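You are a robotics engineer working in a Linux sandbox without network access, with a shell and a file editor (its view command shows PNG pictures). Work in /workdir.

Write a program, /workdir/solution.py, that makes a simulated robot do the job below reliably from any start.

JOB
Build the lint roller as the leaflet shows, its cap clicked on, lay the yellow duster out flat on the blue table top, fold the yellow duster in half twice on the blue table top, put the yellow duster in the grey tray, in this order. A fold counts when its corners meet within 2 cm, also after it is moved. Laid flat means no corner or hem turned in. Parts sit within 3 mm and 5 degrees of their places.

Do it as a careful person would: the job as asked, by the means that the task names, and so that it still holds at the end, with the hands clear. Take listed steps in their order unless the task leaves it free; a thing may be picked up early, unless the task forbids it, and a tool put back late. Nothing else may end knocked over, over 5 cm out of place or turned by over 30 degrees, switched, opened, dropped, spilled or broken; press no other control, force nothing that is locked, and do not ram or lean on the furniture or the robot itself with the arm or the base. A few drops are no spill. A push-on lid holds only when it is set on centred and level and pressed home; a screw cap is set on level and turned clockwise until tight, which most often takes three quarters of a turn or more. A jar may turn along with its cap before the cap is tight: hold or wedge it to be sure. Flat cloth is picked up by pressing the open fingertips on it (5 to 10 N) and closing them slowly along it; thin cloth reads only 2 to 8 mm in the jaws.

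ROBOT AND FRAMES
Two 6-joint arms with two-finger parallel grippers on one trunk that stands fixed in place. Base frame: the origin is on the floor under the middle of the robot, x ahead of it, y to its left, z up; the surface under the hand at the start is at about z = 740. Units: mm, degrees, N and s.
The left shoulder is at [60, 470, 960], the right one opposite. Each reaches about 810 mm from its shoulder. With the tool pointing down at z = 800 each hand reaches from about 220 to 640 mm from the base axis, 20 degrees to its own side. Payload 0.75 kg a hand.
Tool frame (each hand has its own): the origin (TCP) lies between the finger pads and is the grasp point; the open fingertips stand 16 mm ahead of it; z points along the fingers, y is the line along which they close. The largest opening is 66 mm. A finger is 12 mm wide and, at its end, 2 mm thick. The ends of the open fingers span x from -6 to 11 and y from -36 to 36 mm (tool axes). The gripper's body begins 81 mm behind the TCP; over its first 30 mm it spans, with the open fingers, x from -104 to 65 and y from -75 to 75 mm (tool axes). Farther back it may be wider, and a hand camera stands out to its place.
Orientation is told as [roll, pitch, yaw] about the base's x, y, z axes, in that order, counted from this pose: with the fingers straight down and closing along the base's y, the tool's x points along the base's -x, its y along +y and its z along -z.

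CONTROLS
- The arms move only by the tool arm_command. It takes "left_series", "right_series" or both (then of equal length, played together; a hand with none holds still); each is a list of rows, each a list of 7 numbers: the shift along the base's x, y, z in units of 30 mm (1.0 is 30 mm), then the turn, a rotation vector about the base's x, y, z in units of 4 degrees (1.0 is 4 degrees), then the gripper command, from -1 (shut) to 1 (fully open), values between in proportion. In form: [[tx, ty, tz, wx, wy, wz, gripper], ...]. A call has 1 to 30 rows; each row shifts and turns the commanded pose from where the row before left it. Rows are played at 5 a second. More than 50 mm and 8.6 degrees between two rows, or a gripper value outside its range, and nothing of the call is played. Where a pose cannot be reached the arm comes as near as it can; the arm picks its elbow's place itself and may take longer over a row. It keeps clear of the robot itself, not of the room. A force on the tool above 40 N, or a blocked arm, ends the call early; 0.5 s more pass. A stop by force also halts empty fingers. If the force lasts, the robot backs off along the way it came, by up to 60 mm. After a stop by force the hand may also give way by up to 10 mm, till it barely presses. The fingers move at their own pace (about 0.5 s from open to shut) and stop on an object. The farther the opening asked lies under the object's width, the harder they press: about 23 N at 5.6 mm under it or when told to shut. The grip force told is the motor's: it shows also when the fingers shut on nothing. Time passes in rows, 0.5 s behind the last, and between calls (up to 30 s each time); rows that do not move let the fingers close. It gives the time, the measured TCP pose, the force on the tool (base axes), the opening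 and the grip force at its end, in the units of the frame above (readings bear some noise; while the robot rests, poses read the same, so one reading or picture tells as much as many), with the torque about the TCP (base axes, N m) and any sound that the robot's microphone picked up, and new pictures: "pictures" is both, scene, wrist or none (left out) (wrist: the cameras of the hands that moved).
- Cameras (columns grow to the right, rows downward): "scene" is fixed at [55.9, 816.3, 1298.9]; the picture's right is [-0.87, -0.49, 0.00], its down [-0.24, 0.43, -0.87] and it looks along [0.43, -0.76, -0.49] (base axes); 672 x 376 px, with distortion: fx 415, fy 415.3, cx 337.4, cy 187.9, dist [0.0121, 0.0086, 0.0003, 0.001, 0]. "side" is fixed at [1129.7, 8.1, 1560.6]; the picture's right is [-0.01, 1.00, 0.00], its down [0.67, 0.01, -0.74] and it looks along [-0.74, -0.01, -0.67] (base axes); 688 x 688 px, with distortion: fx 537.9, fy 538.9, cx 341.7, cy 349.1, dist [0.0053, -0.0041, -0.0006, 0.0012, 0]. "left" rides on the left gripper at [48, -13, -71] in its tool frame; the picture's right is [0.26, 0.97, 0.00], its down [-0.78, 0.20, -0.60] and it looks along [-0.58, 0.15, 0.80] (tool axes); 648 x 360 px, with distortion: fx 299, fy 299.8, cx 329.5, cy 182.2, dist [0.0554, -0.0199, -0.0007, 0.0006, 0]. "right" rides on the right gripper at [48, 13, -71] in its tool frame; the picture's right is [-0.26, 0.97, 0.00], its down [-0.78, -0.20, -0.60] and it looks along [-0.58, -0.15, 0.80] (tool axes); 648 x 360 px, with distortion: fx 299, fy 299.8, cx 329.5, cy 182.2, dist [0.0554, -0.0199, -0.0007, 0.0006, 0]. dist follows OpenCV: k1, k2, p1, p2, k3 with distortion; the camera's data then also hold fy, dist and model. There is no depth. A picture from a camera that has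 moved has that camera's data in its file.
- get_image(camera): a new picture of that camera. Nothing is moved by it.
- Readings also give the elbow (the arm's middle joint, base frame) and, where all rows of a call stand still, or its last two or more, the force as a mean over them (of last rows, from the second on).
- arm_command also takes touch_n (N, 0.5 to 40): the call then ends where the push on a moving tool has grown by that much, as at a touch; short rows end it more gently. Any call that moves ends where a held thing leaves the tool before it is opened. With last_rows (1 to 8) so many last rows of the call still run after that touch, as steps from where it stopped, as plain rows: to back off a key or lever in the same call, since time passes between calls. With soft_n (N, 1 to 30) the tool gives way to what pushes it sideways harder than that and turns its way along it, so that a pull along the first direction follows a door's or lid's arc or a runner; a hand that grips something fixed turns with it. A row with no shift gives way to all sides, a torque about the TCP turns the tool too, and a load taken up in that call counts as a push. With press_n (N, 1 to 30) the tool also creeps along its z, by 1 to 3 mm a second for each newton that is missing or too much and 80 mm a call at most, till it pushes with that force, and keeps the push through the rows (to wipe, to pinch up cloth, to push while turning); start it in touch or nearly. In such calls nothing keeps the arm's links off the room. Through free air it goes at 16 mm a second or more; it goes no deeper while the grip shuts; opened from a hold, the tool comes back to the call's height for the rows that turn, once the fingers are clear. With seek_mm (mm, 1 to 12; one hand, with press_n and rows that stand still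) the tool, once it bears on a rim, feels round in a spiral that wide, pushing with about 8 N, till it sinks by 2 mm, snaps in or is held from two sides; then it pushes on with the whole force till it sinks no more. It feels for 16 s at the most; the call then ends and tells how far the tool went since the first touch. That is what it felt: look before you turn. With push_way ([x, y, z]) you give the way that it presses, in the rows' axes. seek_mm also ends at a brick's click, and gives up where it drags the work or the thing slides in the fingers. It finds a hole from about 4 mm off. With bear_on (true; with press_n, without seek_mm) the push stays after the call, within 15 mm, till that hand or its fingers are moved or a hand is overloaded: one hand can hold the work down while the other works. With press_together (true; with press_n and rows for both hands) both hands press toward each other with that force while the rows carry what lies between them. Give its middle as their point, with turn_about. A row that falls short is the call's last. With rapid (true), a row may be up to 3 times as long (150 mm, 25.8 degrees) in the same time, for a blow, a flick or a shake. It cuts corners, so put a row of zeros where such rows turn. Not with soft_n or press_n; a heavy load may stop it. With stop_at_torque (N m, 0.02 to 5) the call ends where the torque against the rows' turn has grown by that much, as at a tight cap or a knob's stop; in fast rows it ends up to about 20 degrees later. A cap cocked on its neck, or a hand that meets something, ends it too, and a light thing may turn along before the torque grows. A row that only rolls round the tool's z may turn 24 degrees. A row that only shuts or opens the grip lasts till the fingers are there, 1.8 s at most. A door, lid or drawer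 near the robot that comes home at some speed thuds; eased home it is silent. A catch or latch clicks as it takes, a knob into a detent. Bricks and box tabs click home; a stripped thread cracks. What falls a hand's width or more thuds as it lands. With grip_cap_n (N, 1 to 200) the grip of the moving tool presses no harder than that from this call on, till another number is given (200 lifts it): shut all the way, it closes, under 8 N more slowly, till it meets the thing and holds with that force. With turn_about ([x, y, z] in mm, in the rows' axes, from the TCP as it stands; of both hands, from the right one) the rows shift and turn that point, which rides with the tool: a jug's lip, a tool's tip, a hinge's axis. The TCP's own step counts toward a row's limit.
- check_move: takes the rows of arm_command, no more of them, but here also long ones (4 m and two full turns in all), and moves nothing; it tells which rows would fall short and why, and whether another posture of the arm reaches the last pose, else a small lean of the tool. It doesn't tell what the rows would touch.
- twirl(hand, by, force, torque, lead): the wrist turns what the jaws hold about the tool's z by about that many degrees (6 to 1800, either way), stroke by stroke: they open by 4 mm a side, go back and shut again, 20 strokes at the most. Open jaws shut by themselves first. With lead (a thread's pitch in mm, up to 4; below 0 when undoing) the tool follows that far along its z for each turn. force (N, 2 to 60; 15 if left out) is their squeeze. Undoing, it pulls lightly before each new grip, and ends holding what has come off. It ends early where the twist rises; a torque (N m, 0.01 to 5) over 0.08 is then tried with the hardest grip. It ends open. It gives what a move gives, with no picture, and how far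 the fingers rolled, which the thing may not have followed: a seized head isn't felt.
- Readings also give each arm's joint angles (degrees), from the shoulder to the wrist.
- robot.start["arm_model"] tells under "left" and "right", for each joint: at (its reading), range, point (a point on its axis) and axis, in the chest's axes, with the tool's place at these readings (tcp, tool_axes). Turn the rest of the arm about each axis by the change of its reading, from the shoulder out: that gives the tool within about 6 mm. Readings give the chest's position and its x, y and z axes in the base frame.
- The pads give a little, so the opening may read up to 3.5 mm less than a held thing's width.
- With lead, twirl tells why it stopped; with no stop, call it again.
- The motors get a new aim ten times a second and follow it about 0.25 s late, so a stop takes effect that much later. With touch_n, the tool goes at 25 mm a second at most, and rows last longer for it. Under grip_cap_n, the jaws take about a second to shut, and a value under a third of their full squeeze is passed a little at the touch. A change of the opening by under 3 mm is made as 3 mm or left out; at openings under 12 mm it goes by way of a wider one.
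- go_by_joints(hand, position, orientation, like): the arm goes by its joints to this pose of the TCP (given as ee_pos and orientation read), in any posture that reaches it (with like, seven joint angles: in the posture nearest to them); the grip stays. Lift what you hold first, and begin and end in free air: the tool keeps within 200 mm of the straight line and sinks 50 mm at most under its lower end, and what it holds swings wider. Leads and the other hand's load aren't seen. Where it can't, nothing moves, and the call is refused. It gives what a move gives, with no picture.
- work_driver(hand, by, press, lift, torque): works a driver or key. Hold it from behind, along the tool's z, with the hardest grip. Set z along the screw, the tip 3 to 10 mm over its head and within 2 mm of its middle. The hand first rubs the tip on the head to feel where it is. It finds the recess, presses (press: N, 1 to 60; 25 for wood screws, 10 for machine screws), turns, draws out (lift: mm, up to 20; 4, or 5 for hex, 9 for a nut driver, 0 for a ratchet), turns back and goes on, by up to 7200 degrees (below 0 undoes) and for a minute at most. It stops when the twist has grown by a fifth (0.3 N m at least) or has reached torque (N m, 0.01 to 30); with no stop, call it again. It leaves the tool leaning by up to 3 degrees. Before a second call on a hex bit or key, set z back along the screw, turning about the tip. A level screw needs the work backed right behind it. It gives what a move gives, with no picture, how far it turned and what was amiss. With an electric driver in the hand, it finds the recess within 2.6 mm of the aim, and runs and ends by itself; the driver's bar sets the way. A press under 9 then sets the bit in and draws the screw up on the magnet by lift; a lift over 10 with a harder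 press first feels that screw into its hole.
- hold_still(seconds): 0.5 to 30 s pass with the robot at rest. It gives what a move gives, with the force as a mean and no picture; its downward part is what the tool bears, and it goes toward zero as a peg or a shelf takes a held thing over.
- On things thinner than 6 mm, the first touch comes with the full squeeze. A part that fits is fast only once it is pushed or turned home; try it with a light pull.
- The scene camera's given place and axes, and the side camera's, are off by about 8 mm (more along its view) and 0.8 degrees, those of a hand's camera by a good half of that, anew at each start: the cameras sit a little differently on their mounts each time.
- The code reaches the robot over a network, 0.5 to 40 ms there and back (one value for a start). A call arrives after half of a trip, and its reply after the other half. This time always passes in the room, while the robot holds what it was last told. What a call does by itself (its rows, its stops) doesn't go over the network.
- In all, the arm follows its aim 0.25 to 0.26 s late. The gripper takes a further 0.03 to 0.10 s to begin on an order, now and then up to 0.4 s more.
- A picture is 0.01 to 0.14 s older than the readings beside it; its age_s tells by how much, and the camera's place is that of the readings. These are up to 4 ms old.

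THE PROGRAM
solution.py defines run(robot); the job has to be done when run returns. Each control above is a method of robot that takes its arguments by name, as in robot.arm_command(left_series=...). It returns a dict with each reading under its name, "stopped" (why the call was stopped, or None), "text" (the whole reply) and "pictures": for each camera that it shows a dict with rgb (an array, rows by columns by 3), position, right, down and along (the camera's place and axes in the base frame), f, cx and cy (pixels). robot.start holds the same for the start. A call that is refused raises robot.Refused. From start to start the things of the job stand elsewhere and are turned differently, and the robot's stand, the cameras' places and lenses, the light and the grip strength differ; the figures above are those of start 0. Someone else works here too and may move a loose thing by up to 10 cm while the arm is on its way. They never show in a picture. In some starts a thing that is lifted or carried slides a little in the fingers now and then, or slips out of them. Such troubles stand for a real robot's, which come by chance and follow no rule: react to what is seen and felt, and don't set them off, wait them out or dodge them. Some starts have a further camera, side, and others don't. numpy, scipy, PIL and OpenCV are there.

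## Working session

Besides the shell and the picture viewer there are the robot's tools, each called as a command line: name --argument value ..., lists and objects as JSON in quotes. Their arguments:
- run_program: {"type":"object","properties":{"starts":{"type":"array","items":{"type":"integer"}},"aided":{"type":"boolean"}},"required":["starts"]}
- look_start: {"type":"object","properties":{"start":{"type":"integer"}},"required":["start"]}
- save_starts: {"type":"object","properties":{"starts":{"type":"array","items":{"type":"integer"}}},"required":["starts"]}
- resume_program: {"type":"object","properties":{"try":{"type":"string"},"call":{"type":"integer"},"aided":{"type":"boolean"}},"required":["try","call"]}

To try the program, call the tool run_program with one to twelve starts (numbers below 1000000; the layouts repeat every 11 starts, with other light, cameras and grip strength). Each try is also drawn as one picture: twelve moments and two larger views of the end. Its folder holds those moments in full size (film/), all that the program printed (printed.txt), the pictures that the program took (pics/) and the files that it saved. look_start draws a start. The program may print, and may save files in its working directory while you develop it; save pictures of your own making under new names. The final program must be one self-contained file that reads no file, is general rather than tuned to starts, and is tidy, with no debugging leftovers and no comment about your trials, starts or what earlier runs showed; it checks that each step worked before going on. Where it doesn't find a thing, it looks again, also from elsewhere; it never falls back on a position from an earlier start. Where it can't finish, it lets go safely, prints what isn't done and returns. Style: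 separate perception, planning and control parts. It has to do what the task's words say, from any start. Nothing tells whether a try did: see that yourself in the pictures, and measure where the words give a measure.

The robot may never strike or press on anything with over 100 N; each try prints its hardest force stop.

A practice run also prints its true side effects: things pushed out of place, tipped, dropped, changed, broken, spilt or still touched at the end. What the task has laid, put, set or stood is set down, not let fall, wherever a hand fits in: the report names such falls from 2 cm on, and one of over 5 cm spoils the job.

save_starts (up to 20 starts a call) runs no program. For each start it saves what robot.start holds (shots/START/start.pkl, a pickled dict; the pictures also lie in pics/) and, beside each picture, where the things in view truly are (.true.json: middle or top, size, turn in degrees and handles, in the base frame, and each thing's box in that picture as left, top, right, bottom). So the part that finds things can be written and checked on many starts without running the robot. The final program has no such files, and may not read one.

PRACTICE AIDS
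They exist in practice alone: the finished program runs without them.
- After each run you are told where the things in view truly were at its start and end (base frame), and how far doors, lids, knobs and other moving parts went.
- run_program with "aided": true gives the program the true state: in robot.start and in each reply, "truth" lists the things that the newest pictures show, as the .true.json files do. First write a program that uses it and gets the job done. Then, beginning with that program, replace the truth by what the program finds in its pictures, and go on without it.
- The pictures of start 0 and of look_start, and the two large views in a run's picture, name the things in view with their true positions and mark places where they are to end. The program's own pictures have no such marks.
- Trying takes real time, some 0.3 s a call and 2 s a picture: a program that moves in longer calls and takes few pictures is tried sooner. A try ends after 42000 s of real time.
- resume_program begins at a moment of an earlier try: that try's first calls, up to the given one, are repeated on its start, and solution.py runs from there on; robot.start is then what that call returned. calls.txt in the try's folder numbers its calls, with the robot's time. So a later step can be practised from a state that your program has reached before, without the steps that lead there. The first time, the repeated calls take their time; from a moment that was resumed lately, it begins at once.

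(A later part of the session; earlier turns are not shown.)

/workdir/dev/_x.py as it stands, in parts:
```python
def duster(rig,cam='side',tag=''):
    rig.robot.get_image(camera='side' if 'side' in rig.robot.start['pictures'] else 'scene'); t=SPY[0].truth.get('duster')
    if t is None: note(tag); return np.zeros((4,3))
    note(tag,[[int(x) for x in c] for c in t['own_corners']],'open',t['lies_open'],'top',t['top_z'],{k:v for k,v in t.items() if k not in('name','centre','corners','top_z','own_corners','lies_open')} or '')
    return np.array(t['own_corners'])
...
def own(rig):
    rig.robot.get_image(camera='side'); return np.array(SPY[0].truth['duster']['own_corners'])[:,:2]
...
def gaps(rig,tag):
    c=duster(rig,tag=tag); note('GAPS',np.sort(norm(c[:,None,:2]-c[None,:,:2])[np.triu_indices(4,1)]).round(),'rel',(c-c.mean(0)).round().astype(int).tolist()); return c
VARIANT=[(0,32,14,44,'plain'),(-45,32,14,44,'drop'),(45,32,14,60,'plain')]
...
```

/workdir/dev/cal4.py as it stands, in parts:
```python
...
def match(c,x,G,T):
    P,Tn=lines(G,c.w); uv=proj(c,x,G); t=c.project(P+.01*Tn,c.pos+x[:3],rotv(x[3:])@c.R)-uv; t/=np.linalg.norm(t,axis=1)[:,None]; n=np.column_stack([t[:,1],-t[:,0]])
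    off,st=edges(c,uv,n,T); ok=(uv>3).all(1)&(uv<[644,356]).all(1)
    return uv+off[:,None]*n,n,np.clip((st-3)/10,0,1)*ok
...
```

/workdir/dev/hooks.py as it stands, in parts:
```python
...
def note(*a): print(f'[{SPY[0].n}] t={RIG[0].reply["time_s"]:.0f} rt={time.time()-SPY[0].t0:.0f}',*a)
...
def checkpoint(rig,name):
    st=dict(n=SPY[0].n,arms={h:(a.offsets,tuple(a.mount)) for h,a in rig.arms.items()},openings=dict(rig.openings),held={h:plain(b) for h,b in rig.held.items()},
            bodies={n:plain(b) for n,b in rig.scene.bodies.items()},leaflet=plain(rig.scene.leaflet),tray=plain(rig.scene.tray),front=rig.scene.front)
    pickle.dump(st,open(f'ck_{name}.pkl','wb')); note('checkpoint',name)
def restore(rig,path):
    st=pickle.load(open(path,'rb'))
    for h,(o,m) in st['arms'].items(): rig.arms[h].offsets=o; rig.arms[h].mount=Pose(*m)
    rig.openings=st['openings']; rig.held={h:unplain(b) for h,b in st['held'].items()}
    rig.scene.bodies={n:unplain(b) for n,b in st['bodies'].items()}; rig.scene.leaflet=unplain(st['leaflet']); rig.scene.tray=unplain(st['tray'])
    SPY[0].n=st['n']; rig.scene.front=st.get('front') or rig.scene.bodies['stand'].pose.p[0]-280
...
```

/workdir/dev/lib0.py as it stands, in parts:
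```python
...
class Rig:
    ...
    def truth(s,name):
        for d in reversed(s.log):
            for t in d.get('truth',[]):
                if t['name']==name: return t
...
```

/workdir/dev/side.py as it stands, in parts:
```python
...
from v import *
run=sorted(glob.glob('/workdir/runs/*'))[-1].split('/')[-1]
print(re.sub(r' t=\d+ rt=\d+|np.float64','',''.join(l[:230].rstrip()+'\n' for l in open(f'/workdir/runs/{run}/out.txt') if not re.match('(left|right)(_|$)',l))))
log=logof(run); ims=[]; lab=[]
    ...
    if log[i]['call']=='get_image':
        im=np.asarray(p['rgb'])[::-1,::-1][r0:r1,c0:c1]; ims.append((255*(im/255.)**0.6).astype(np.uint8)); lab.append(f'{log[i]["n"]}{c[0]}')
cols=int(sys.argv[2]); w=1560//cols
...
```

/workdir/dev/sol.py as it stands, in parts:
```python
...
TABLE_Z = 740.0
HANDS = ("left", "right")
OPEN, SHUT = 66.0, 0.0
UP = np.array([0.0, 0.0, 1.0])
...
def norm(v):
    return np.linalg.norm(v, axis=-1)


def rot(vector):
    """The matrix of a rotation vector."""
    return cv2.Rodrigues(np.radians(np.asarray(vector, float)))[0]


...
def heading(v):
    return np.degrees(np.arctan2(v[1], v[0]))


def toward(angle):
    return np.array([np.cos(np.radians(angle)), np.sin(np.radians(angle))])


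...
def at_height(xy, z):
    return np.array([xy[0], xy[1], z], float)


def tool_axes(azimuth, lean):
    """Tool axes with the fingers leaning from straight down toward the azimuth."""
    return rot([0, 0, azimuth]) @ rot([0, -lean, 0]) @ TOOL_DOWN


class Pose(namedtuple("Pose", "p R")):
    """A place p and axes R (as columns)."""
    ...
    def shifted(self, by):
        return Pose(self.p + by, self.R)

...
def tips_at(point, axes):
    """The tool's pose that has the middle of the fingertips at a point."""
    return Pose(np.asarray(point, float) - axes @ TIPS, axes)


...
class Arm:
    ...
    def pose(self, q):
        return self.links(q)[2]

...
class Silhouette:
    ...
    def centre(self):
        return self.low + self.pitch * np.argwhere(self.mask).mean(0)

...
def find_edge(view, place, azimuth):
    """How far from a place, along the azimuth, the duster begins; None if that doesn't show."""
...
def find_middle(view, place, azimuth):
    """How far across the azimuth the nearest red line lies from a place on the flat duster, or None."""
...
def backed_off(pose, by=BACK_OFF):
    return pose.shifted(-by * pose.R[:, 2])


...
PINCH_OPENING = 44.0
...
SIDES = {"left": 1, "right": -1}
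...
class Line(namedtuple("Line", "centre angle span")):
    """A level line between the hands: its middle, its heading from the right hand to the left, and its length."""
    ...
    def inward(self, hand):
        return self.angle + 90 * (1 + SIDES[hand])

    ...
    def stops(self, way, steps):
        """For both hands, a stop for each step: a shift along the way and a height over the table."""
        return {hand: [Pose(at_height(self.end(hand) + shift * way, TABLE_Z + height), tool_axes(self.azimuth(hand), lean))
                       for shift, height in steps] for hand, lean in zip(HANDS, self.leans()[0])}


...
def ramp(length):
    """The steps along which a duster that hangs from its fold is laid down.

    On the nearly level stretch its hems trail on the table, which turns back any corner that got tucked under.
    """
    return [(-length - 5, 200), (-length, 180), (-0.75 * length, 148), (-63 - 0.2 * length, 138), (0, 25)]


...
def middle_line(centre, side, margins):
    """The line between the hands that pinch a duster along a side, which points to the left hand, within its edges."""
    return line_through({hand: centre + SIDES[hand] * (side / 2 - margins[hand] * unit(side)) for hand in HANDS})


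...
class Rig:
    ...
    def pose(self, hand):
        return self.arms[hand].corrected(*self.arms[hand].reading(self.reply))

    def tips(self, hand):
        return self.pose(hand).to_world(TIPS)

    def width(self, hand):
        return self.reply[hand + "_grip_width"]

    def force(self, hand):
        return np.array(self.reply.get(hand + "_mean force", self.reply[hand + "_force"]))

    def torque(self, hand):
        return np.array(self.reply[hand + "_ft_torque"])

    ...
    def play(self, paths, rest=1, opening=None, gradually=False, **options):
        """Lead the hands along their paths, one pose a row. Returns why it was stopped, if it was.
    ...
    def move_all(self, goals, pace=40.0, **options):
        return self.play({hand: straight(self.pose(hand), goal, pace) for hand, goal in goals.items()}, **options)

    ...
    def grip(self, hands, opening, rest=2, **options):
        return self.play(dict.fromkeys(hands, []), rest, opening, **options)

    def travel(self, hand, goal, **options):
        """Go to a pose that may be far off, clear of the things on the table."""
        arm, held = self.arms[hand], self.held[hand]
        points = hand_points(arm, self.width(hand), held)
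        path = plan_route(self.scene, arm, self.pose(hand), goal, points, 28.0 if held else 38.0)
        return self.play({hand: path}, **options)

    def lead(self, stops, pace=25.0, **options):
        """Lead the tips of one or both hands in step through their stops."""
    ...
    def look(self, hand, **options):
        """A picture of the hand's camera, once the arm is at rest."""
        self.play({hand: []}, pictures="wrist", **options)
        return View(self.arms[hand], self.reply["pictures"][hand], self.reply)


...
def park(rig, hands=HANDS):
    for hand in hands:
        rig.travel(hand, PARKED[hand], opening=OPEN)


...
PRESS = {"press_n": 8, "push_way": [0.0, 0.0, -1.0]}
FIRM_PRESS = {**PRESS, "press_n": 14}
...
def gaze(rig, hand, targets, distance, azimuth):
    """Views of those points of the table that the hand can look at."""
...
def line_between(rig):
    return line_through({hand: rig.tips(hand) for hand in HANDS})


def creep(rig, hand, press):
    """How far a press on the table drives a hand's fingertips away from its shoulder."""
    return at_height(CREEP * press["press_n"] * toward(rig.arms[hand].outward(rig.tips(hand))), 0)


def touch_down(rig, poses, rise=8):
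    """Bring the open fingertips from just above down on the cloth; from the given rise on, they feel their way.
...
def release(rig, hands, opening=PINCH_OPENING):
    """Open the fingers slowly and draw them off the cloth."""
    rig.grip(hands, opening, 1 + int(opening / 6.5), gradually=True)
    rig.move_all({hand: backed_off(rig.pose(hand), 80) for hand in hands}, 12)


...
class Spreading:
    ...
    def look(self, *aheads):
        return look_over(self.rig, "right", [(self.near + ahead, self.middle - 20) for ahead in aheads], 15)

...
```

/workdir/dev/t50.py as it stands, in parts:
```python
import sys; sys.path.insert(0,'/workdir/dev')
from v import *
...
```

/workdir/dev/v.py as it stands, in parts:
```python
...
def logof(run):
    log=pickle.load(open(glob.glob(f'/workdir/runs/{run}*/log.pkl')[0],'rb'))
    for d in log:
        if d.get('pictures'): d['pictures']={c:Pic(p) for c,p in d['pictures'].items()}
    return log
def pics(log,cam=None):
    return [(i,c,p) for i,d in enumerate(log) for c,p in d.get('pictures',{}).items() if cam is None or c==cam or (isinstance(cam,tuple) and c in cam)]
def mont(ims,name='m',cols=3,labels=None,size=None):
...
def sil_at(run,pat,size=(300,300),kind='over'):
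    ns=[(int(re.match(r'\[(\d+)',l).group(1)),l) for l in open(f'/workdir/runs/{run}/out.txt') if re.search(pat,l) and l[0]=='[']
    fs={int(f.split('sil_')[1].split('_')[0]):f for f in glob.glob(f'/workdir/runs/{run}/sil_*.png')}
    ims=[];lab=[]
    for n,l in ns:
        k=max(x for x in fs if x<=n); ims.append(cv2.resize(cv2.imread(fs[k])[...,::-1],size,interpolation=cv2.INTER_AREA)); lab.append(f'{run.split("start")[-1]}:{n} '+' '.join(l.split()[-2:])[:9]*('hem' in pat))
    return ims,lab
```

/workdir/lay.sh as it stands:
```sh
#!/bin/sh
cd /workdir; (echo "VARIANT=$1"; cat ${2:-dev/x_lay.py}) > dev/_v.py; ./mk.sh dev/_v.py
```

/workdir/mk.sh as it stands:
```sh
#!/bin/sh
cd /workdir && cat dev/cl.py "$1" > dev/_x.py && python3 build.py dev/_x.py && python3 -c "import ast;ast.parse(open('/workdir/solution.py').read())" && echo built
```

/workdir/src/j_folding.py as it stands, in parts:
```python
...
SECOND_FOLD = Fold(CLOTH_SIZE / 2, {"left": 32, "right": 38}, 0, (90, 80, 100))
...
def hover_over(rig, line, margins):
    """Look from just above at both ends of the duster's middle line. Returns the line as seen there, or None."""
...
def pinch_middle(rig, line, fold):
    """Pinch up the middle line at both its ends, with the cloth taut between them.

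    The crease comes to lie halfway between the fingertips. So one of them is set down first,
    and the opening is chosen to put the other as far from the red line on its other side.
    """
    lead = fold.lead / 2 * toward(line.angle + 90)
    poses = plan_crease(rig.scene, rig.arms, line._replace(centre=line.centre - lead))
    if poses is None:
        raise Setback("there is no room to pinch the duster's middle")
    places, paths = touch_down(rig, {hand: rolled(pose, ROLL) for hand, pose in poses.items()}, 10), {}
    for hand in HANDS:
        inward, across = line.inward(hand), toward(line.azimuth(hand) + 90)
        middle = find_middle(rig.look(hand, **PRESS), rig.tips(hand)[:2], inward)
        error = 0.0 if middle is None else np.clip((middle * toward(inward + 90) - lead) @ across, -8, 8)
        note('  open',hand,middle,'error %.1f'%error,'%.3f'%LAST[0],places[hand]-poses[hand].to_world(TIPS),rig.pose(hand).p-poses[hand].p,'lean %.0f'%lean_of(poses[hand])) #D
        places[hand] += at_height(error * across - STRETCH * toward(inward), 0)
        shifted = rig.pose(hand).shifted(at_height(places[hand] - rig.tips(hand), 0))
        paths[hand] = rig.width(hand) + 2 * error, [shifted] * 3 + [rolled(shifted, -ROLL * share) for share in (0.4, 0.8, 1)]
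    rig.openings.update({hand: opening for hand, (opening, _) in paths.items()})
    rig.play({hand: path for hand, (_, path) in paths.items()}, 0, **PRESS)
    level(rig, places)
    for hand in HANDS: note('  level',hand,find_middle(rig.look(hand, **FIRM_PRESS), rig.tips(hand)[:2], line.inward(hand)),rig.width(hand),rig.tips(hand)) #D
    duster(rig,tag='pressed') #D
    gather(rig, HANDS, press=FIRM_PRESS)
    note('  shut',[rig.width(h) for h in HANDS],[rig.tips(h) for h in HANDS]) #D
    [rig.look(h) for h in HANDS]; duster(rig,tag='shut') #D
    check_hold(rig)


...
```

View /workdir/view/m.png

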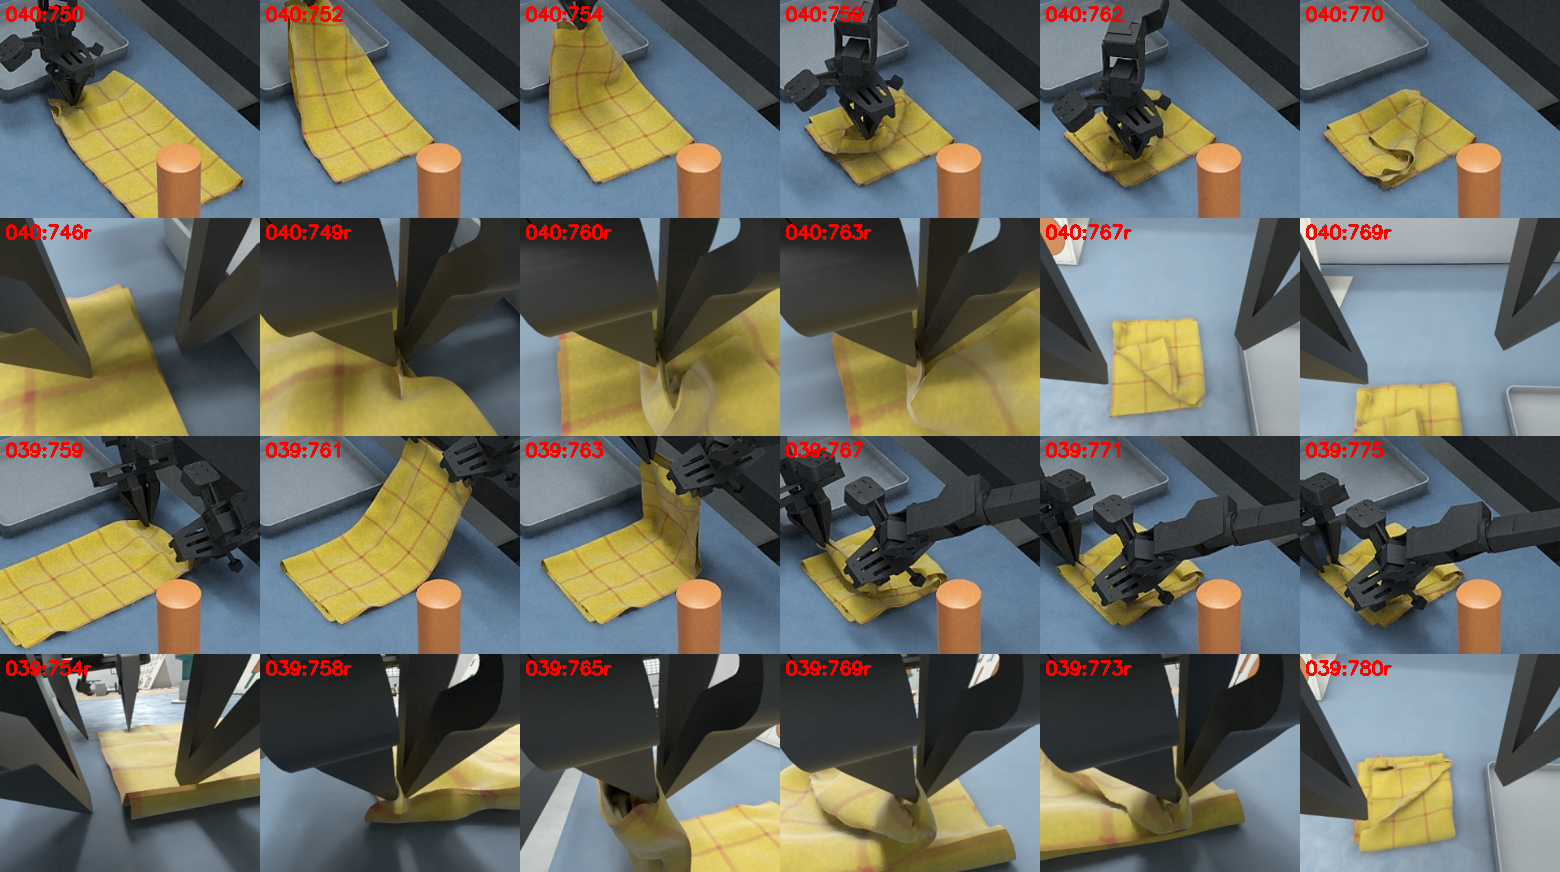

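```bash
cd /workdir && for r in 050 051 056; do echo == $r; grep -h VARIANT= runs/${r}_start58/*.py 2>/dev/null| head -1; grep -vE '^(left|right)' runs/${r}_start58/out.txt | sed -E 's/ t=[0-9]+ rt=[0-9]+//; s/np.float64//g; s/array//g' | grep -E 'level|shut|gathered|lifted|folded|GAPS|pressed|stop' | cut -c1-170; done; ls runs/056_start58 | head -20
```

```text
== 050
VARIANT=dict(MARGINS=dict(left=34,right=14))
[710] GAPS [  8.1  13.5 349.1 354.  358.  363.1]
[726] level {'left': '0.5:-42 0.1:-14 -0.1:6', 'right': '-1.4:49 -0.5:17 -0.3:2'}
[727]   level left -1.0 47.9 47.9 [395.1 -45.  746.6]
[728]   level right -0.5 37.2 37.3 [ 399.  -150.9  745. ]
[731]   shut [3.3, 2.0] [([393.7, -37.5, 747. ]), ([ 391.1, -157.8,  748.6])]
[735] lifted [[364, -8, 776], [413, -19, 774], [409, -32, 755], [380, -35, 754]] open 0.08 top 946.0 
[735] checkpoint lifted2
[739] folded [[415, 77, 741], [424, 74, 746], [442, 61, 745], [437, 52, 741]] open 0.24 top 788.0 
[744] GAPS [10. 11. 21. 26. 31. 34.] rel [[-15, 11, -2], [-5, 8, 3], [12, -4, 2], [8, -14, -2]]
== 051
VARIANT=dict(MARGINS=dict(left=28,right=28),FACE='right',LEAN=dict(left=0,right=26),PINCH_OPENING=52.0)
[710] GAPS [  8.1  13.5 349.1 354.  358.  363.1]
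[730] level {'left': '-1.2:62 -0.5:31 0.0:-3 0.0:-4 0.0:-1', 'right': '-0.9:68 -0.2:26 0.1:-16 -0.2:38 0.0:20'}
[731]   level left 0.0 54.8 54.8 [390.2 -31.8 743.4]
[732]   level right 0.5 55.2 55.1 [ 394.9 -140.   744. ]
[735]   shut [2.6, 8.9] [([388.4, -28.6, 744. ]), ([ 385.5, -149.8,  745.7])]
[739] lifted [[370, 19, 790], [392, -9, 788], [470, -143, 744], [312, -146, 742]] open 0.13 top 949.0 
[739] checkpoint lifted2
[743] folded [[401, 41, 741], [417, 15, 744], [519, -194, 743], [403, -141, 741]] open 0.33 top 784.0 
[748] GAPS [ 30. 126. 158. 181. 234. 264.] rel [[-32, 111, -1], [-14, 87, 2], [79, -128, 1], [-33, -70, -1]]
== 056
VARIANT={}
[786] GAPS [  8.1  13.5 349.1 354.  358.  363.1]
[804] level left -1.7:54:3 -1.3:38:2 -0.6:17:3 -0.3:5:3
[804] level right 1.4:-66:7 1.0:-35:5 0.7:-43:4 0.2:-7:2
[805]   level left 2.5 46.5 [387.1 -30.5 745. ]
[806]   level right 1.0 47.5 [ 387.7 -145.6  743.3]
[807] pressed [[215, 0, 745], [565, -4, 743], [574, -14, 743], [219, -6, 741]] open 0.5 top 760.0 
  [808] main/fold_once/pinch_middle/gather/play stop: stopped in row 11 (right hand): the held thing left the tool; the commanded pose is now the measured one | sound: No
[809]   gathered [3.6, 5.9] [([387.1, -33.9, 746.4]), ([ 386.3, -147.1,  744.3])]
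[810]   shut [3.0, 3.3] [([385.2, -31.7, 756.4]), ([ 383.1, -148.1,  757.8])]
[813] shut [[242, 13, 745], [539, -14, 743], [555, -27, 743], [237, -2, 741]] open 0.44 top 775.0 
[815] lifted [3.0, 3.3] [[357, 14, 803], [409, -36, 779], [412, -52, 756], [366, -38, 755]] open 0.09 top 957.0 
[819] folded [[368, 72, 741], [419, 29, 743], [467, -46, 745], [429, -94, 741]] open 0.29 top 789.0 
[824] GAPS [ 62.  65.  90. 125. 153. 177.] rel [[-52, 82, -2], [-3, 40, 0], [46, -36, 2], [8, -85, -2]]
calls.txt
ck_fold2.pkl
film
film.png
log.pkl
out.txt
pics
printed.txt
sil_785_over.png
solution.py
```

```bash
cd /workdir && cat > dev/x_s1.py <<'EOF'
def scoop_axes(inward,tilt,facing):
    return rot(tilt*at_height(toward(heading(inward)-90),0))@tool_axes(facing,0)
def scoop_pose(edge,inward,facing,flap,opening,tilt):
    across=at_height(inward,0)*np.cos(np.radians(tilt))+UP*np.sin(np.radians(tilt))
    inner=at_height(edge+flap*inward,TABLE_Z+(opening+2)*np.sin(np.radians(tilt)))
    return tips_at(inner-opening/2*across,scoop_axes(inward,tilt,facing))
def main(rig,spy):
    restore(rig,'/workdir/runs/036_start58/ck_flat.pkl'); SPY[0].n=779
    V=dict(flap=34,gap=12,tilts=(4.5,8,14,21,25),press=5,way=180,length=230,xe=300,pull=4,H=200); V.update(VARIANT)
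    c=own(rig); x=(c[0,0]+c[1,0])/2; O=V['flap']+V['gap']; globals()['PINCH_OPENING']=O
    P={**PRESS,'press_n':V['press']}; globals()['PRESS']=P
    edges={'left':np.array([x,c[:,1].max()]),'right':np.array([x,-185.])}; inward={h:np.array([0.,-SIDES[h]]) for h in HANDS}
    at=lambda h,o,t: scoop_pose(edges[h],inward[h],0,V['flap'],o,t)
    for h in HANDS:
        rig.travel(h,at(h,O,12).shifted(45*UP),opening=O); v=rig.look(h); az=heading(inward[h])
        e=find_edge(v,edges[h]+14*inward[h],az); m=find_middle(v,edges[h]+14*inward[h],az); note('hover',h,e,m)
        edges[h]=edges[h]+(e+14)*inward[h]+(m or 0)*toward(az+90)
    note(edges)
    touch_down(rig,{h:at(h,O,V['tilts'][0]) for h in HANDS},10)
    rig.grip(HANDS,O,1,pictures='wrist',**P); c0=own(rig)
    rel=lambda: (own(rig)-c0).round().astype(int).tolist()
    note('down',[(rig.pose(h).p-at(h,O,V['tilts'][0]).p,round(rig.torque(h)[0],2)) for h in HANDS])
    os_=np.linspace(O,0,13); ts=np.interp(np.linspace(0,4,13),range(5),V['tilts'])
    for a,b in ((0,4),(4,8),(8,12)):
        paths={h:[Pose(rig.pose(h).p+at(h,os_[k],ts[k]).p-at(h,os_[a],ts[a]).p,at(h,os_[k],ts[k]).R) for k in range(a+1,b+1)] for h in HANDS}
        rig.play(paths,0,os_[b],gradually=True,pictures='wrist',**P)
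        note('open',[(rig.width(h),rig.pose(h).p-at(h,os_[b],ts[b]).p) for h in HANDS])
    rig.grip(HANDS,SHUT,3); note('shut',[rig.width(h) for h in HANDS],rel())
    R={h:rig.pose(h).R for h in HANDS}; span=norm(edges['left']-edges['right'])-2*V['flap']+V['pull']; mid=(edges['left']+edges['right'])/2
    go=lambda steps,pace=15,**k: rig.lead({h:[Pose(at_height([xx,mid[1]+SIDES[h]*span/2],TABLE_Z+z),R[h]) for xx,z in steps] for h in HANDS},pace,**k)
    go([(mid[0],50)],8,pictures='wrist'); duster(rig,tag=f'50 {[rig.width(h) for h in HANDS]} span {line_between(rig).span:.0f}/{span:.0f}')
    go([(mid[0],V['H'])],pictures='wrist'); duster(rig,tag=f'lifted {[rig.width(h) for h in HANDS]} {[rig.tips(h) for h in HANDS]}'); checkpoint(rig,'lifted')
    s=np.cos(np.radians(V['way'])); steps=[(V['xe']+s*d,z) for d,z in ramp(V['length'])]
    go(steps[:1],rest=3); duster(rig,tag='back'); go(steps[1:4]); duster(rig,tag='ramp'); go(steps[4:],pictures='wrist'); duster(rig,tag='laid')
    release(rig,HANDS,24); park(rig); gaps(rig,'end'); gaze(rig,'right',[np.array([V['xe']-s*80,mid[1]])],300,15)
EOF
cat > dev/mix.py <<'EOF'
import sys,re,glob; sys.path.insert(0,'/workdir/dev')
from v import *
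run=sorted(glob.glob('/workdir/runs/*'))[-1].split('/')[-1]
print(re.sub(r' t=\d+ rt=\d+|np.float64|array| open [\d.]+(?= top)','',''.join(l[:240].rstrip()+'\n' for l in open(f'/workdir/runs/{run}/out.txt') if not re.match('(left|right)(_|$)',l))))
log=logof(run); ims=[]; lab=[]; kinds=sys.argv[1].split(','); cols=int(sys.argv[2]); w=1540//cols
for k in kinds:
    k,_,sel=k.partition(':'); P=[(i,c,p) for i,c,p in pics(log,k) if log[i]['tag'].startswith('main')]
    if sel: P=eval(f'P[{sel.replace("/",":")}]')
    for i,c,p in P:
        im=np.asarray(p['rgb'])
        if c in('left','right'): im=im[::-1,::-1]; im=im[0:360,108:540] if 'gaze' in log[i]['tag'] else im[110:350,180:468]; im=(255*(im/255.)**0.65).astype(np.uint8)
        else: im=im[170:400,150:426] if c=='side' else im[100:300,220:460]
        ims.append(im); lab.append(f'{log[i]["n"]}{c[0]}')
mont(ims,cols=cols,labels=lab,size=(w,w*5//6))
EOF
./lay.sh "{}" dev/x_s1.py
```

```text
built
```

resume_program --try "049_start58" --call 779 --aided true

```text
start 58: the program ran to its end; ended at 1245 s after 34 calls; force stops 0; side effects: none; picture: runs/058_start58/film.png
truly, at the start (base frame, mm): roller drum middle [322.0, 168.0, 784.0], turned -48.0 degrees; bearing ring middle [306.0, 338.0, 746.0], turned -147.0 degrees; fresh lint roll middle [402.0, 222.0, 790.0], turned 15.0 degrees; roller cover middle [610.0, 371.0, 802.0], turned -35.0 degrees; roller end cap middle [212.0, 192.0, 749.0], turned 137.0 degrees; yellow duster middle [517.0, -117.0, 762.0], its own corners [[605.0, -31.0, 768.0], [506.0, -91.0, 741.0], [398.0, -151.0, 741.0], [585.0, -128.0, 768.0]], 20% lying open; blue table top top [560.0, -45.0, 740.0], turned -90.0 degrees; tray top [390.0, -390.0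, 744.0], turned -90.0 degrees; lint roller handle middle [490.0, 225.0, 849.0], turned -90.0 degrees
truly, at the end (base frame, mm): roller cover middle [488.0, 224.0, 903.0], turned 15.0 degrees; yellow duster middle [387.0, -118.0, 749.0], its own corners [[438.0, -10.0, 741.0], [468.0, -15.0, 743.0], [530.0, -133.0, 745.0], [406.0, -156.0, 742.0]], 32% lying open; blue table top top [560.0, -45.0, 740.0], turned -90.0 degrees; tray top [390.0, -390.0, 744.0], turned -90.0 degrees; grey tray middle [390.0, -390.0, 755.0], turned -90.0 degrees; lint roller handle middle [489.0, 225.0, 849.0], turned -90.0 degrees
```

```bash
cd /workdir && python3 dev/mix.py left:1/8,right:1/8,side:-7/,right:-1/ 7
```

```text
[782] hover left -17.0 2.0
[784] hover right -5.5 -4.0
[784] {'left': ([389.,  -1.]), 'right': ([ 391. , -176.5])}
[791] down [(([-1.5,  2.5,  0.9]), (0.11)), (([-2.4, -1.9,  0.1]), (-0.24))]
[792] open [(32.0, ([0.9, 6.8, 0.8])), (31.4, ([ 1.3, -4.6,  0.1]))]
[793] open [(15.8, ([5.4, 3.8, 1.4])), (13.9, ([ 2.9, -5.7,  0. ]))]
[794] open [(5.9, ([7. , 5.2, 2.2])), (3.3, ([ 2.9, -6.8,  0.9]))]
[796] shut [5.9, 3.3] [[6, 4], [-3, 2], [-1, 2], [4, 2]]
[798] 50 [1.7, 2.0] span 104/112 [[207, -3, 745], [546, 1, 742], [561, -11, 743], [209, -11, 741]] top 798.0
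[800] lifted [1.7, 2.0] [([393.6, -39.4, 940.4]), ([ 396.9, -142.1,  937.4])] [[373, -17, 778], [486, -36, 804], [468, -148, 741], [322, -131, 741]] top 951.0
[800] checkpoint lifted
[802] back [[526, -14, 778], [631, -31, 812], [565, -171, 741], [478, -150, 741]] top 954.0
[804] ramp [[453, -17, 741], [505, -19, 744], [563, -141, 745], [429, -165, 748]] top 889.0
[806] laid [[437, -10, 741], [468, -15, 743], [529, -133, 745], [406, -156, 742]] top 785.0
[811] end [[438, -10, 741], [468, -15, 743], [530, -133, 745], [406, -156, 742]] top 787.0
[811] GAPS [ 30. 126. 133. 149. 154. 154.] rel [[-22, 68, -2], [8, 64, 0], [70, -54, 2], [-54, -78, -1]]
```

View /workdir/view/m.png

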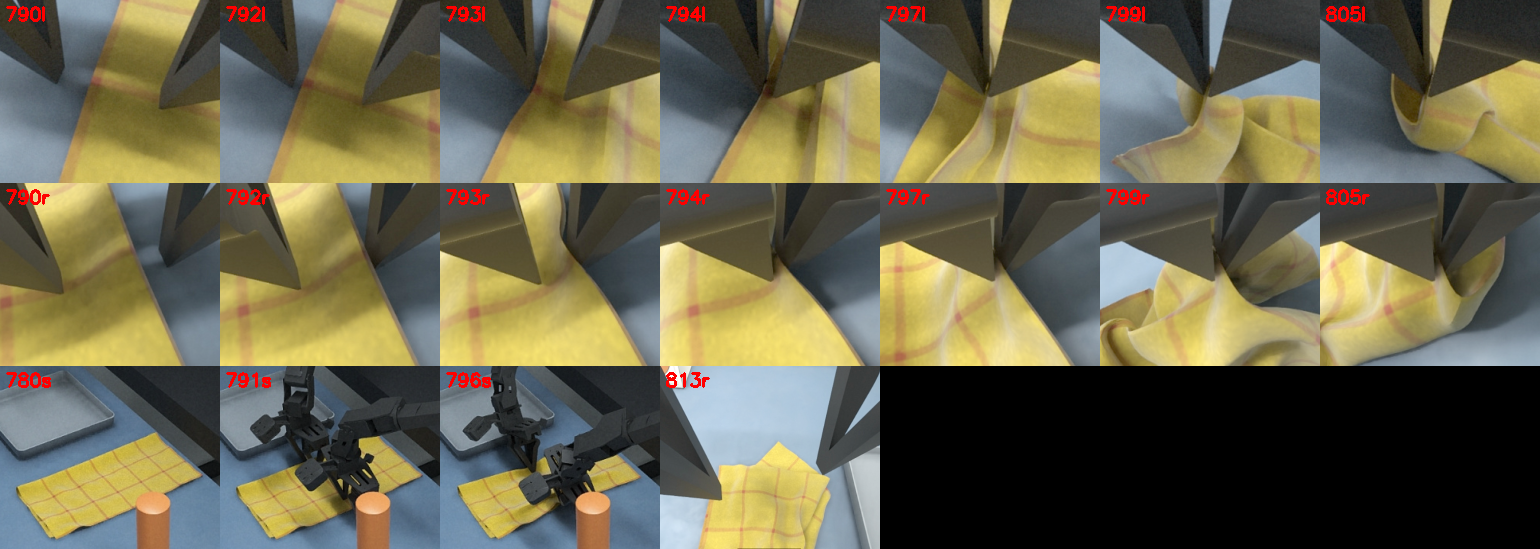

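```bash
cd /workdir && sed -i 's/paths\[hand\] = rig.width(hand) + 2 \* error, /paths[hand] = min(rig.width(hand) + 2 * error, OPEN), /' src/j_folding.py && cat > dev/x_g4.py <<'EOF'
def main(rig,spy):
    restore(rig,'/workdir/runs/036_start58/ck_flat.pkl'); SPY[0].n=779
    V=dict(O=62.0,press=14,ml=32,mr=38,mode='plain',length=230,xe=300,way=180,H=200,slack=2); V.update(VARIANT)
    globals().update(PINCH_OPENING=V['O'],FIRM_PRESS={**PRESS,'press_n':V['press']})
    fold=SECOND_FOLD._replace(margins={'left':V['ml'],'right':V['mr']}); c0=own(rig)
    rel=lambda: (own(rig)-c0).round().astype(int).tolist()
    def gather2(rig,hands,press):
        nonlocal c0; c0=own(rig)
        for o in (34,18):
            while rig.grip(hands,o,max(2,int((rig.width('left')-o)/3.8)),gradually=True,**press): pass
            note(' open',[rig.width(h) for h in hands],rel(),[rig.tips(h) for h in hands])
        if V['mode']=='drop':
            rig.move_all({h:rig.pose(h).shifted(19*UP+creep(rig,h,press)) for h in hands},7); note(' unloaded',rel(),[rig.tips(h) for h in hands]); rig.grip(hands,SHUT,3)
        else:
            rig.grip(hands,SHUT,4,gradually=True,**press); rig.grip(hands,SHUT,2); note(' shut',[rig.width(h) for h in hands],rel())
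            rig.move_all({h:rig.pose(h).shifted(22*UP+creep(rig,h,press)) for h in hands},7,rest=0)
        note(' held',[rig.width(h) for h in hands],rel())
    globals()['gather']=gather2
    line=hover_over(rig,middle_line(np.array([390.,-92]),np.array([0,175.]),fold.margins),fold.margins)
    pinch_middle(rig,line,fold)
    line=line_between(rig)._replace(span=line.span-V['slack']); way=toward(V['way'])
    rig.lead(line.stops(way,[(0,70)]),8,pictures='wrist'); note(' 70',[rig.width(h) for h in HANDS],rel(),[rig.force(h) for h in HANDS])
    rig.lead(line.stops(way,[(0,V['H'])]),15,pictures='wrist'); duster(rig,tag=f'lifted {[rig.width(h) for h in HANDS]} {[rig.tips(h) for h in HANDS]}'); checkpoint(rig,'lifted')
    laid=Line(np.array([V['xe'],line.centre[1]]),90,line.span); steps=ramp(V['length'])
    rig.lead(laid.stops(way,steps[:1]),15,rest=3); duster(rig,tag='back'); rig.lead(laid.stops(way,steps[1:4]),15); duster(rig,tag='ramp')
    rig.lead(laid.stops(way,steps[4:]),15); duster(rig,tag='laid')
    release(rig,HANDS,24); park(rig); gaps(rig,'end'); gaze(rig,'right',[laid.centre-70*way],300,15)
EOF
./lay.sh "{}" dev/x_g4.py
```

```text
built
```

resume_program --try "049_start58" --call 779 --aided true

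```text
start 58: the program ran to its end; ended at 1263 s after 51 calls; force stops 0; side effects: none; picture: runs/059_start58/film.png
truly, at the start (base frame, mm): roller drum middle [322.0, 168.0, 784.0], turned -48.0 degrees; bearing ring middle [306.0, 338.0, 746.0], turned -147.0 degrees; fresh lint roll middle [402.0, 222.0, 790.0], turned 15.0 degrees; roller cover middle [610.0, 371.0, 802.0], turned -35.0 degrees; roller end cap middle [212.0, 192.0, 749.0], turned 137.0 degrees; yellow duster middle [517.0, -117.0, 762.0], its own corners [[605.0, -31.0, 768.0], [506.0, -91.0, 741.0], [398.0, -151.0, 741.0], [585.0, -128.0, 768.0]], 20% lying open; blue table top top [560.0, -45.0, 740.0], turned -90.0 degrees; tray top [390.0, -390.0, 744.0], turned -90.0 degrees; lint roller handle middle [490.0, 225.0, 849.0], turned -90.0 degrees
truly, at the end (base frame, mm): roller cover middle [488.0, 224.0, 903.0], turned 15.0 degrees; yellow duster middle [353.0, -88.0, 745.0], its own corners [[418.0, 7.0, 741.0], [441.0, -2.0, 745.0], [457.0, -15.0, 743.0], [434.0, -9.0, 741.0]], 28% lying open; blue table top top [560.0, -45.0, 740.0], turned -90.0 degrees; tray top [390.0, -390.0, 744.0], turned -90.0 degrees; grey tray middle [390.0, -390.0, 755.0], turned -90.0 degrees; lint roller handle middle [489.0, 225.0, 849.0], turned -90.0 degrees
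```

```bash
cd /workdir && python3 dev/mix.py left:-3/,right:-4/,side:-7/ 7
```

```text
[782] hover left -36.0 -2.5 0.117
[784] hover right -39.5 3.5 0.150
[790]   open left -1.5 error 1.5 0.060 [-1.1  1.4 10.6] [ 4.4 -3.6  7.3] lean 12
[791]   open right -2.5 error 2.5 0.122 [-2.1 -1.9 10.1] [-2.5 -1.3  6.6] lean 12
[797] level left -1.5:66:1 -0.7:48:3 -0.2:17:2 0.3:-26:2 0.0:14:1
[797] level right 0.9:-82:5 0.9:-34:5 0.4:-51:4 0.1:5:3 0.0:-5:3
[798]   level left 4.0 64.7 [384.7 -30.  744.6]
[799]   level right 1.5 65.7 [ 388.2 -144.7  743.2]
[800] pressed [[214, -1, 745], [564, -3, 743], [573, -13, 743], [219, -7, 741]] top 760.0
[803]  open [32.3, 34.6] [[11, -5], [-21, 1], [-21, 1], [10, -6]] [([381.3, -31.1, 744.7]), ([ 388.7, -147.2,  743.2])]
[805]  open [17.2, 16.5] [[21, -4], [-31, 2], [-31, 2], [21, -5]] [([381.1, -31.1, 744.7]), ([ 388.6, -147.3,  743.2])]
[808]  shut [7.3, 3.0] [[24, -5], [-33, 1], [-31, 2], [23, -6]]
[810]  held [4.0, 3.0] [[21, -5], [-35, 0], [-31, -1], [20, -6]]
[810]   shut [4.0, 3.0] [([379.6, -31.1, 748. ]), ([ 382.1, -147.4,  746.8])]
[813] shut [[235, -6, 744], [529, -3, 743], [542, -14, 743], [239, -13, 741]] top 774.0
[815]  70 [4.0, 3.0] [[38, -12], [-55, -2], [-48, -3], [37, -12]] [([ 1.9, -3.4, -4.6]), ([ 2.6,  2.9, -5.1])]
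[817] lifted [4.0, 3.0] [([382.7, -37.6, 937.2]), ([ 388.4, -142.8,  938.7])] [[354, -10, 789], [409, -12, 790], [407, -24, 772], [374, -18, 785]] top 963.0
[817] checkpoint lifted
[819] back [[520, -13, 794], [584, -8, 805], [583, -19, 779], [541, -14, 793]] top 969.0
[821] ramp [[436, 2, 741], [462, -7, 744], [478, -20, 745], [454, -13, 741]] top 906.0
[823] laid [[418, 7, 741], [440, -2, 745], [457, -15, 743], [434, -9, 741]] top 795.0
[828] end [[418, 7, 741], [441, -2, 745], [457, -15, 743], [434, -9, 741]] top 772.0
[828] GAPS [10. 21. 23. 24. 25. 45.] rel [[-20, 12, -2], [4, 3, 2], [20, -10, 0], [-4, -4, -2]]
```

View /workdir/view/m.png

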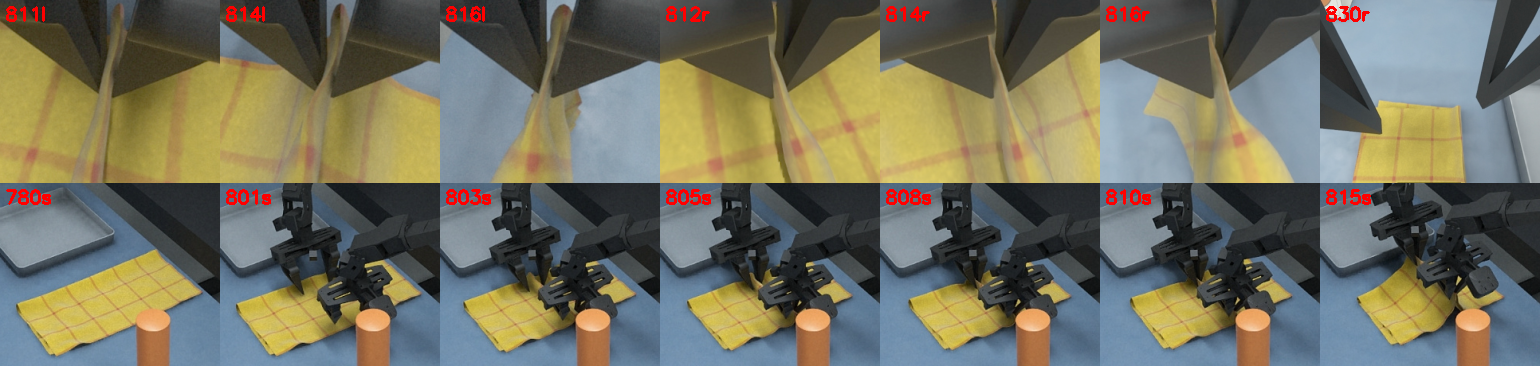

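```bash
cd /workdir && cat > dev/x_l2.py <<'EOF'
def main(rig,spy):
    V=dict(ck='059_start58',xe=280,steps=[(-255,200),(-250,180),(-215,150),(-180,125),(-70,25),(-50,14),(0,12)],tilt=0,open=24,fwd=0); V.update(VARIANT)
    restore(rig,f'/workdir/runs/{V["ck"]}/ck_lifted.pkl')
    line=line_between(rig); way=toward(180); laid=Line(np.array([V['xe'],line.centre[1]]),90,V.get('span',line.span)); steps=V['steps']
    def stops(steps): return {h:[Pose(s.p,rot([0,-V['tilt']*np.clip((200-z)/170,0,1),0])@s.R) for s,(_,z) in zip(ss,steps)] for h,ss in laid.stops(way,steps).items()}
    rel=lambda tag: note(tag,[rig.tips(h) for h in HANDS],(duster(rig)[[0,3,2,1]]-rig.tips('left')*[1,1,0]-[0,0,740]).round().astype(int).tolist())
    globals()['note0']=note
    def duster(rig):
        rig.robot.get_image(camera='side'); return np.array(SPY[0].truth['duster']['own_corners'])
    rig.lead(stops(steps[:1]),15,rest=3)
    rig.lead(stops(steps[1:-3]),15); rel('touch')
    rig.lead(stops(steps[-3:-1]),15); rel('low')
    rig.lead(stops(steps[-1:]),10); rel('dragged')
    rig.move_all({h:rig.pose(h).shifted(at_height(V['fwd']*way,0)) for h in HANDS},3,rest=4,opening=V['open'],gradually=True); rel('opened')
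    rig.move_all({h:backed_off(rig.pose(h),80) for h in HANDS},12)
    park(rig); gaps(rig,'end'); gaze(rig,'right',[laid.centre-70*way],300,15)
EOF
./lay.sh "{}" dev/x_l2.py
```

```text
built
```

resume_program --try "059_start58" --call 817 --aided true

```text
start 58: the program ran to its end; ended at 1266 s after 15 calls; force stops 0; side effects: none; picture: runs/060_start58/film.png
truly, at the start (base frame, mm): roller drum middle [322.0, 168.0, 784.0], turned -48.0 degrees; bearing ring middle [306.0, 338.0, 746.0], turned -147.0 degrees; fresh lint roll middle [402.0, 222.0, 790.0], turned 15.0 degrees; roller cover middle [610.0, 371.0, 802.0], turned -35.0 degrees; roller end cap middle [212.0, 192.0, 749.0], turned 137.0 degrees; yellow duster middle [517.0, -117.0, 762.0], its own corners [[605.0, -31.0, 768.0], [506.0, -91.0, 741.0], [398.0, -151.0, 741.0], [585.0, -128.0, 768.0]], 20% lying open; blue table top top [560.0, -45.0, 740.0], turned -90.0 degrees; tray top [390.0, -390.0, 744.0], turned -90.0 degrees; lint roller handle middle [490.0, 225.0, 849.0], turned -90.0 degrees
truly, at the end (base frame, mm): roller cover middle [488.0, 224.0, 903.0], turned 15.0 degrees; yellow duster middle [342.0, -90.0, 745.0], its own corners [[409.0, 4.0, 741.0], [430.0, -6.0, 746.0], [449.0, -17.0, 742.0], [421.0, -10.0, 742.0]], 27% lying open; blue table top top [560.0, -45.0, 740.0], turned -90.0 degrees; tray top [390.0, -390.0, 744.0], turned -90.0 degrees; grey tray middle [390.0, -390.0, 755.0], turned -90.0 degrees; lint roller handle middle [489.0, 225.0, 849.0], turned -90.0 degrees
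```

```bash
cd /workdir && python3 dev/mix.py side:-5/,right:-1/ 6
```

```text
[820] touch [([459.4, -33.8, 863.7]), ([ 457.5, -144.6,  861.5])] [[17, 33, 1], [35, 19, 1], [74, 21, 4], [58, 30, 2]]
[822] low [([328.7, -39.1, 756. ]), ([ 327.9, -145.1,  758.8])] [[127, 37, 1], [142, 22, 1], [167, 17, 1], [150, 28, 5]]
[824] dragged [([283.5, -37.2, 754.4]), ([ 283. , -142.5,  756.1])] [[130, 38, 1], [144, 23, 1], [168, 18, 1], [151, 29, 5]]
[826] opened [([283.5, -37.3, 754.5]), ([ 281. , -142.3,  755.8])] [[125, 41, 1], [137, 27, 2], [165, 20, 2], [146, 31, 6]]
[830] end [[409, 4, 741], [430, -6, 746], [449, -17, 742], [421, -10, 742]] top 771.0
[830] GAPS [10. 18. 22. 23. 29. 45.] rel [[-18, 11, -2], [3, 1, 3], [22, -10, -1], [-6, -3, -1]]
```

```bash
cd /workdir && cat > dev/x_l3.py <<'EOF'
def main(rig,spy):
    ck,variants=VARIANT
    restore(rig,f'/workdir/runs/{ck}/ck_lifted.pkl'); line=line_between(rig)
    def corners():
        rig.robot.get_image(camera='side'); return np.array(SPY[0].truth['duster']['own_corners'])
    for v in variants:
        V=dict(xe=290,steps=[(-215,200),(-210,180),(-180,150),(-145,125),(-35,28),(0,20)],tilt=0,way=180,dspan=0,pace=15,up=None); V.update(v)
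        way=toward(V['way']); laid=Line(np.array([V['xe'],line.centre[1]]),90,line.span+V['dspan']); steps=V['steps']; s=-way[0]
        order=[0,3,2,1] if s>0 else [1,2,3,0]
        def stops(steps,tilt): return {h:[Pose(p.p,rot([0,-s*tilt,0])@p.R) for p in ss] for h,ss in laid.stops(way,steps).items()}
        rel=lambda: ((corners()[order]-rig.tips('left'))*[s,1,1]).round().astype(int).T.tolist()
        rig.lead({h:[Pose(at_height(rig.tips(h),TABLE_Z+200),rig.pose(h).R)] for h in HANDS},25)
        rig.lead(stops(steps[:1],V['tilt']),25,rest=4); a=rel()
        rig.lead(stops(steps[1:],V['tilt']),V['pace']); b=rel(); x=np.array(b[0])
        note(v,'\n    hang',a,'\n    low',b,'I %.1f'%((x[1]+x[2]-x[0]-x[3])/2),[rig.width(h) for h in HANDS],'tilt %.0f'%np.degrees(np.arcsin(s*rig.pose('left').R[0,2])))
EOF
./lay.sh "('059_start58',[dict(tilt=45),dict(),dict(tilt=25),dict(way=0,xe=480),dict(way=0,xe=480,tilt=40),dict(tilt=45,dspan=8),dict(steps=[(-215,200),(-210,165),(-120,152),(-60,100),(0,20)]),dict(pace=45)])" dev/x_l3.py
```

```text
built
```

resume_program --try "059_start58" --call 817 --aided true

```text
start 58: the program ran to its end; ended at 1306 s after 40 calls; force stops 0; side effects: lr duster is still touched; picture: runs/061_start58/film.png
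truly, at the start (base frame, mm): roller drum middle [322.0, 168.0, 784.0], turned -48.0 degrees; bearing ring middle [306.0, 338.0, 746.0], turned -147.0 degrees; fresh lint roll middle [402.0, 222.0, 790.0], turned 15.0 degrees; roller cover middle [610.0, 371.0, 802.0], turned -35.0 degrees; roller end cap middle [212.0, 192.0, 749.0], turned 137.0 degrees; yellow duster middle [517.0, -117.0, 762.0], its own corners [[605.0, -31.0, 768.0], [506.0, -91.0, 741.0], [398.0, -151.0, 741.0], [585.0, -128.0, 768.0]], 20% lying open; blue table top top [560.0, -45.0, 740.0], turned -90.0 degrees; tray top [390.0, -390.0, 744.0], turned -90.0 degrees; lint roller handle middle [490.0, 225.0, 849.0], turned -90.0 degrees
truly, at the end (base frame, mm): roller cover middle [488.0, 224.0, 903.0], turned 15.0 degrees; yellow duster middle [351.0, -92.0, 749.0], its own corners [[409.0, 4.0, 741.0], [431.0, -1.0, 746.0], [458.0, -23.0, 743.0], [430.0, -16.0, 741.0]], 24% lying open; blue table top top [560.0, -45.0, 740.0], turned -90.0 degrees; tray top [390.0, -390.0, 744.0], turned -90.0 degrees; grey tray middle [390.0, -390.0, 755.0], turned -90.0 degrees; lint roller handle middle [489.0, 225.0, 849.0], turned -90.0 degrees
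```

```bash
cd /workdir && python3 dev/mix.py side:0/8 8
```

```text
[821] SHORT left [488.1 -36.8 904.9] [290.  -37.6 760. ]
[821] SHORT right [ 493.  -143.1  914.6] [ 290.  -143.1  760. ]
[822] {'tilt': 45}
    hang [[-24, 0, 41, 37], [33, 28, 20, 32], [-149, -152, -163, -139]]
    low [[-26, -9, 26, 22], [19, 10, 2, 18], [-149, -152, -164, -142]] I 10.5 [4.0, 3.0] tilt 43
[827] {}
    hang [[-14, -3, 26, 25], [29, 22, 15, 28], [-149, -150, -168, -143]]
    low [[126, 136, 167, 148], [35, 22, 18, 29], [-18, -16, -17, -14]] I 14.5 [4.0, 3.0] tilt 0
[831] SHORT left [350.9 -35.6 793.4] [290.  -37.6 760. ]
[831] SHORT right [ 360.2 -146.7  802. ] [ 290.  -143.1  760. ]
[832] {'tilt': 25}
    hang [[-17, -4, 29, 29], [37, 26, 18, 30], [-151, -153, -168, -144]]
    low [[114, 126, 155, 138], [39, 26, 20, 32], [-52, -52, -50, -48]] I 14.5 [4.0, 3.0] tilt 24
[837] {'way': 0, 'xe': 480}
    hang [[-34, -34, -8, -3], [25, 10, 22, 34], [-145, -166, -153, -151]]
    low [[69, 94, 138, 138], [30, 18, 25, 39], [-19, -19, -19, -18]] I 12.5 [4.0, 3.0] tilt -6
[842] {'way': 0, 'xe': 480, 'tilt': 40}
    hang [[-24, -24, 11, 33], [28, 15, 24, 39], [-145, -165, -149, -142]]
    low [[74, 73, 131, 133], [25, 11, 19, 33], [-22, -22, -22, -22]] I -1.5 [4.0, 3.0] tilt 15
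[846] SHORT left [480.5 -32.8 897.4] [290.  -33.6 760. ]
[846] SHORT right [ 489.4 -145.8  914.7] [ 290.  -147.1  760. ]
[847] {'tilt': 45, 'dspan': 8}
    hang [[-16, -4, 31, 35], [48, 34, 22, 37], [-148, -152, -165, -136]]
    low [[-15, -3, 34, 28], [11, -1, -8, 12], [-151, -151, -156, -138]] I 9.0 [4.0, 3.0] tilt 44
[852] {'steps': [(-215, 200), (-210, 165), (-120, 152), (-60, 100), (0, 20)]}
    hang [[-24, -2, 25, 25], [27, 20, 5, 27], [-151, -155, -173, -143]]
    low [[121, 138, 161, 135], [39, 21, 16, 37], [-24, -24, -22, -17]] I 21.5 [4.0, 3.0] tilt 0
[857] {'pace': 45}
    hang [[-22, 1, 28, 39], [28, 25, 8, 30], [-150, -153, -175, -140]]
    low [[122, 143, 171, 144], [39, 19, 12, 34], [-18, -18, -16, -13]] I 24.0 [4.0, 3.0] tilt 0
```

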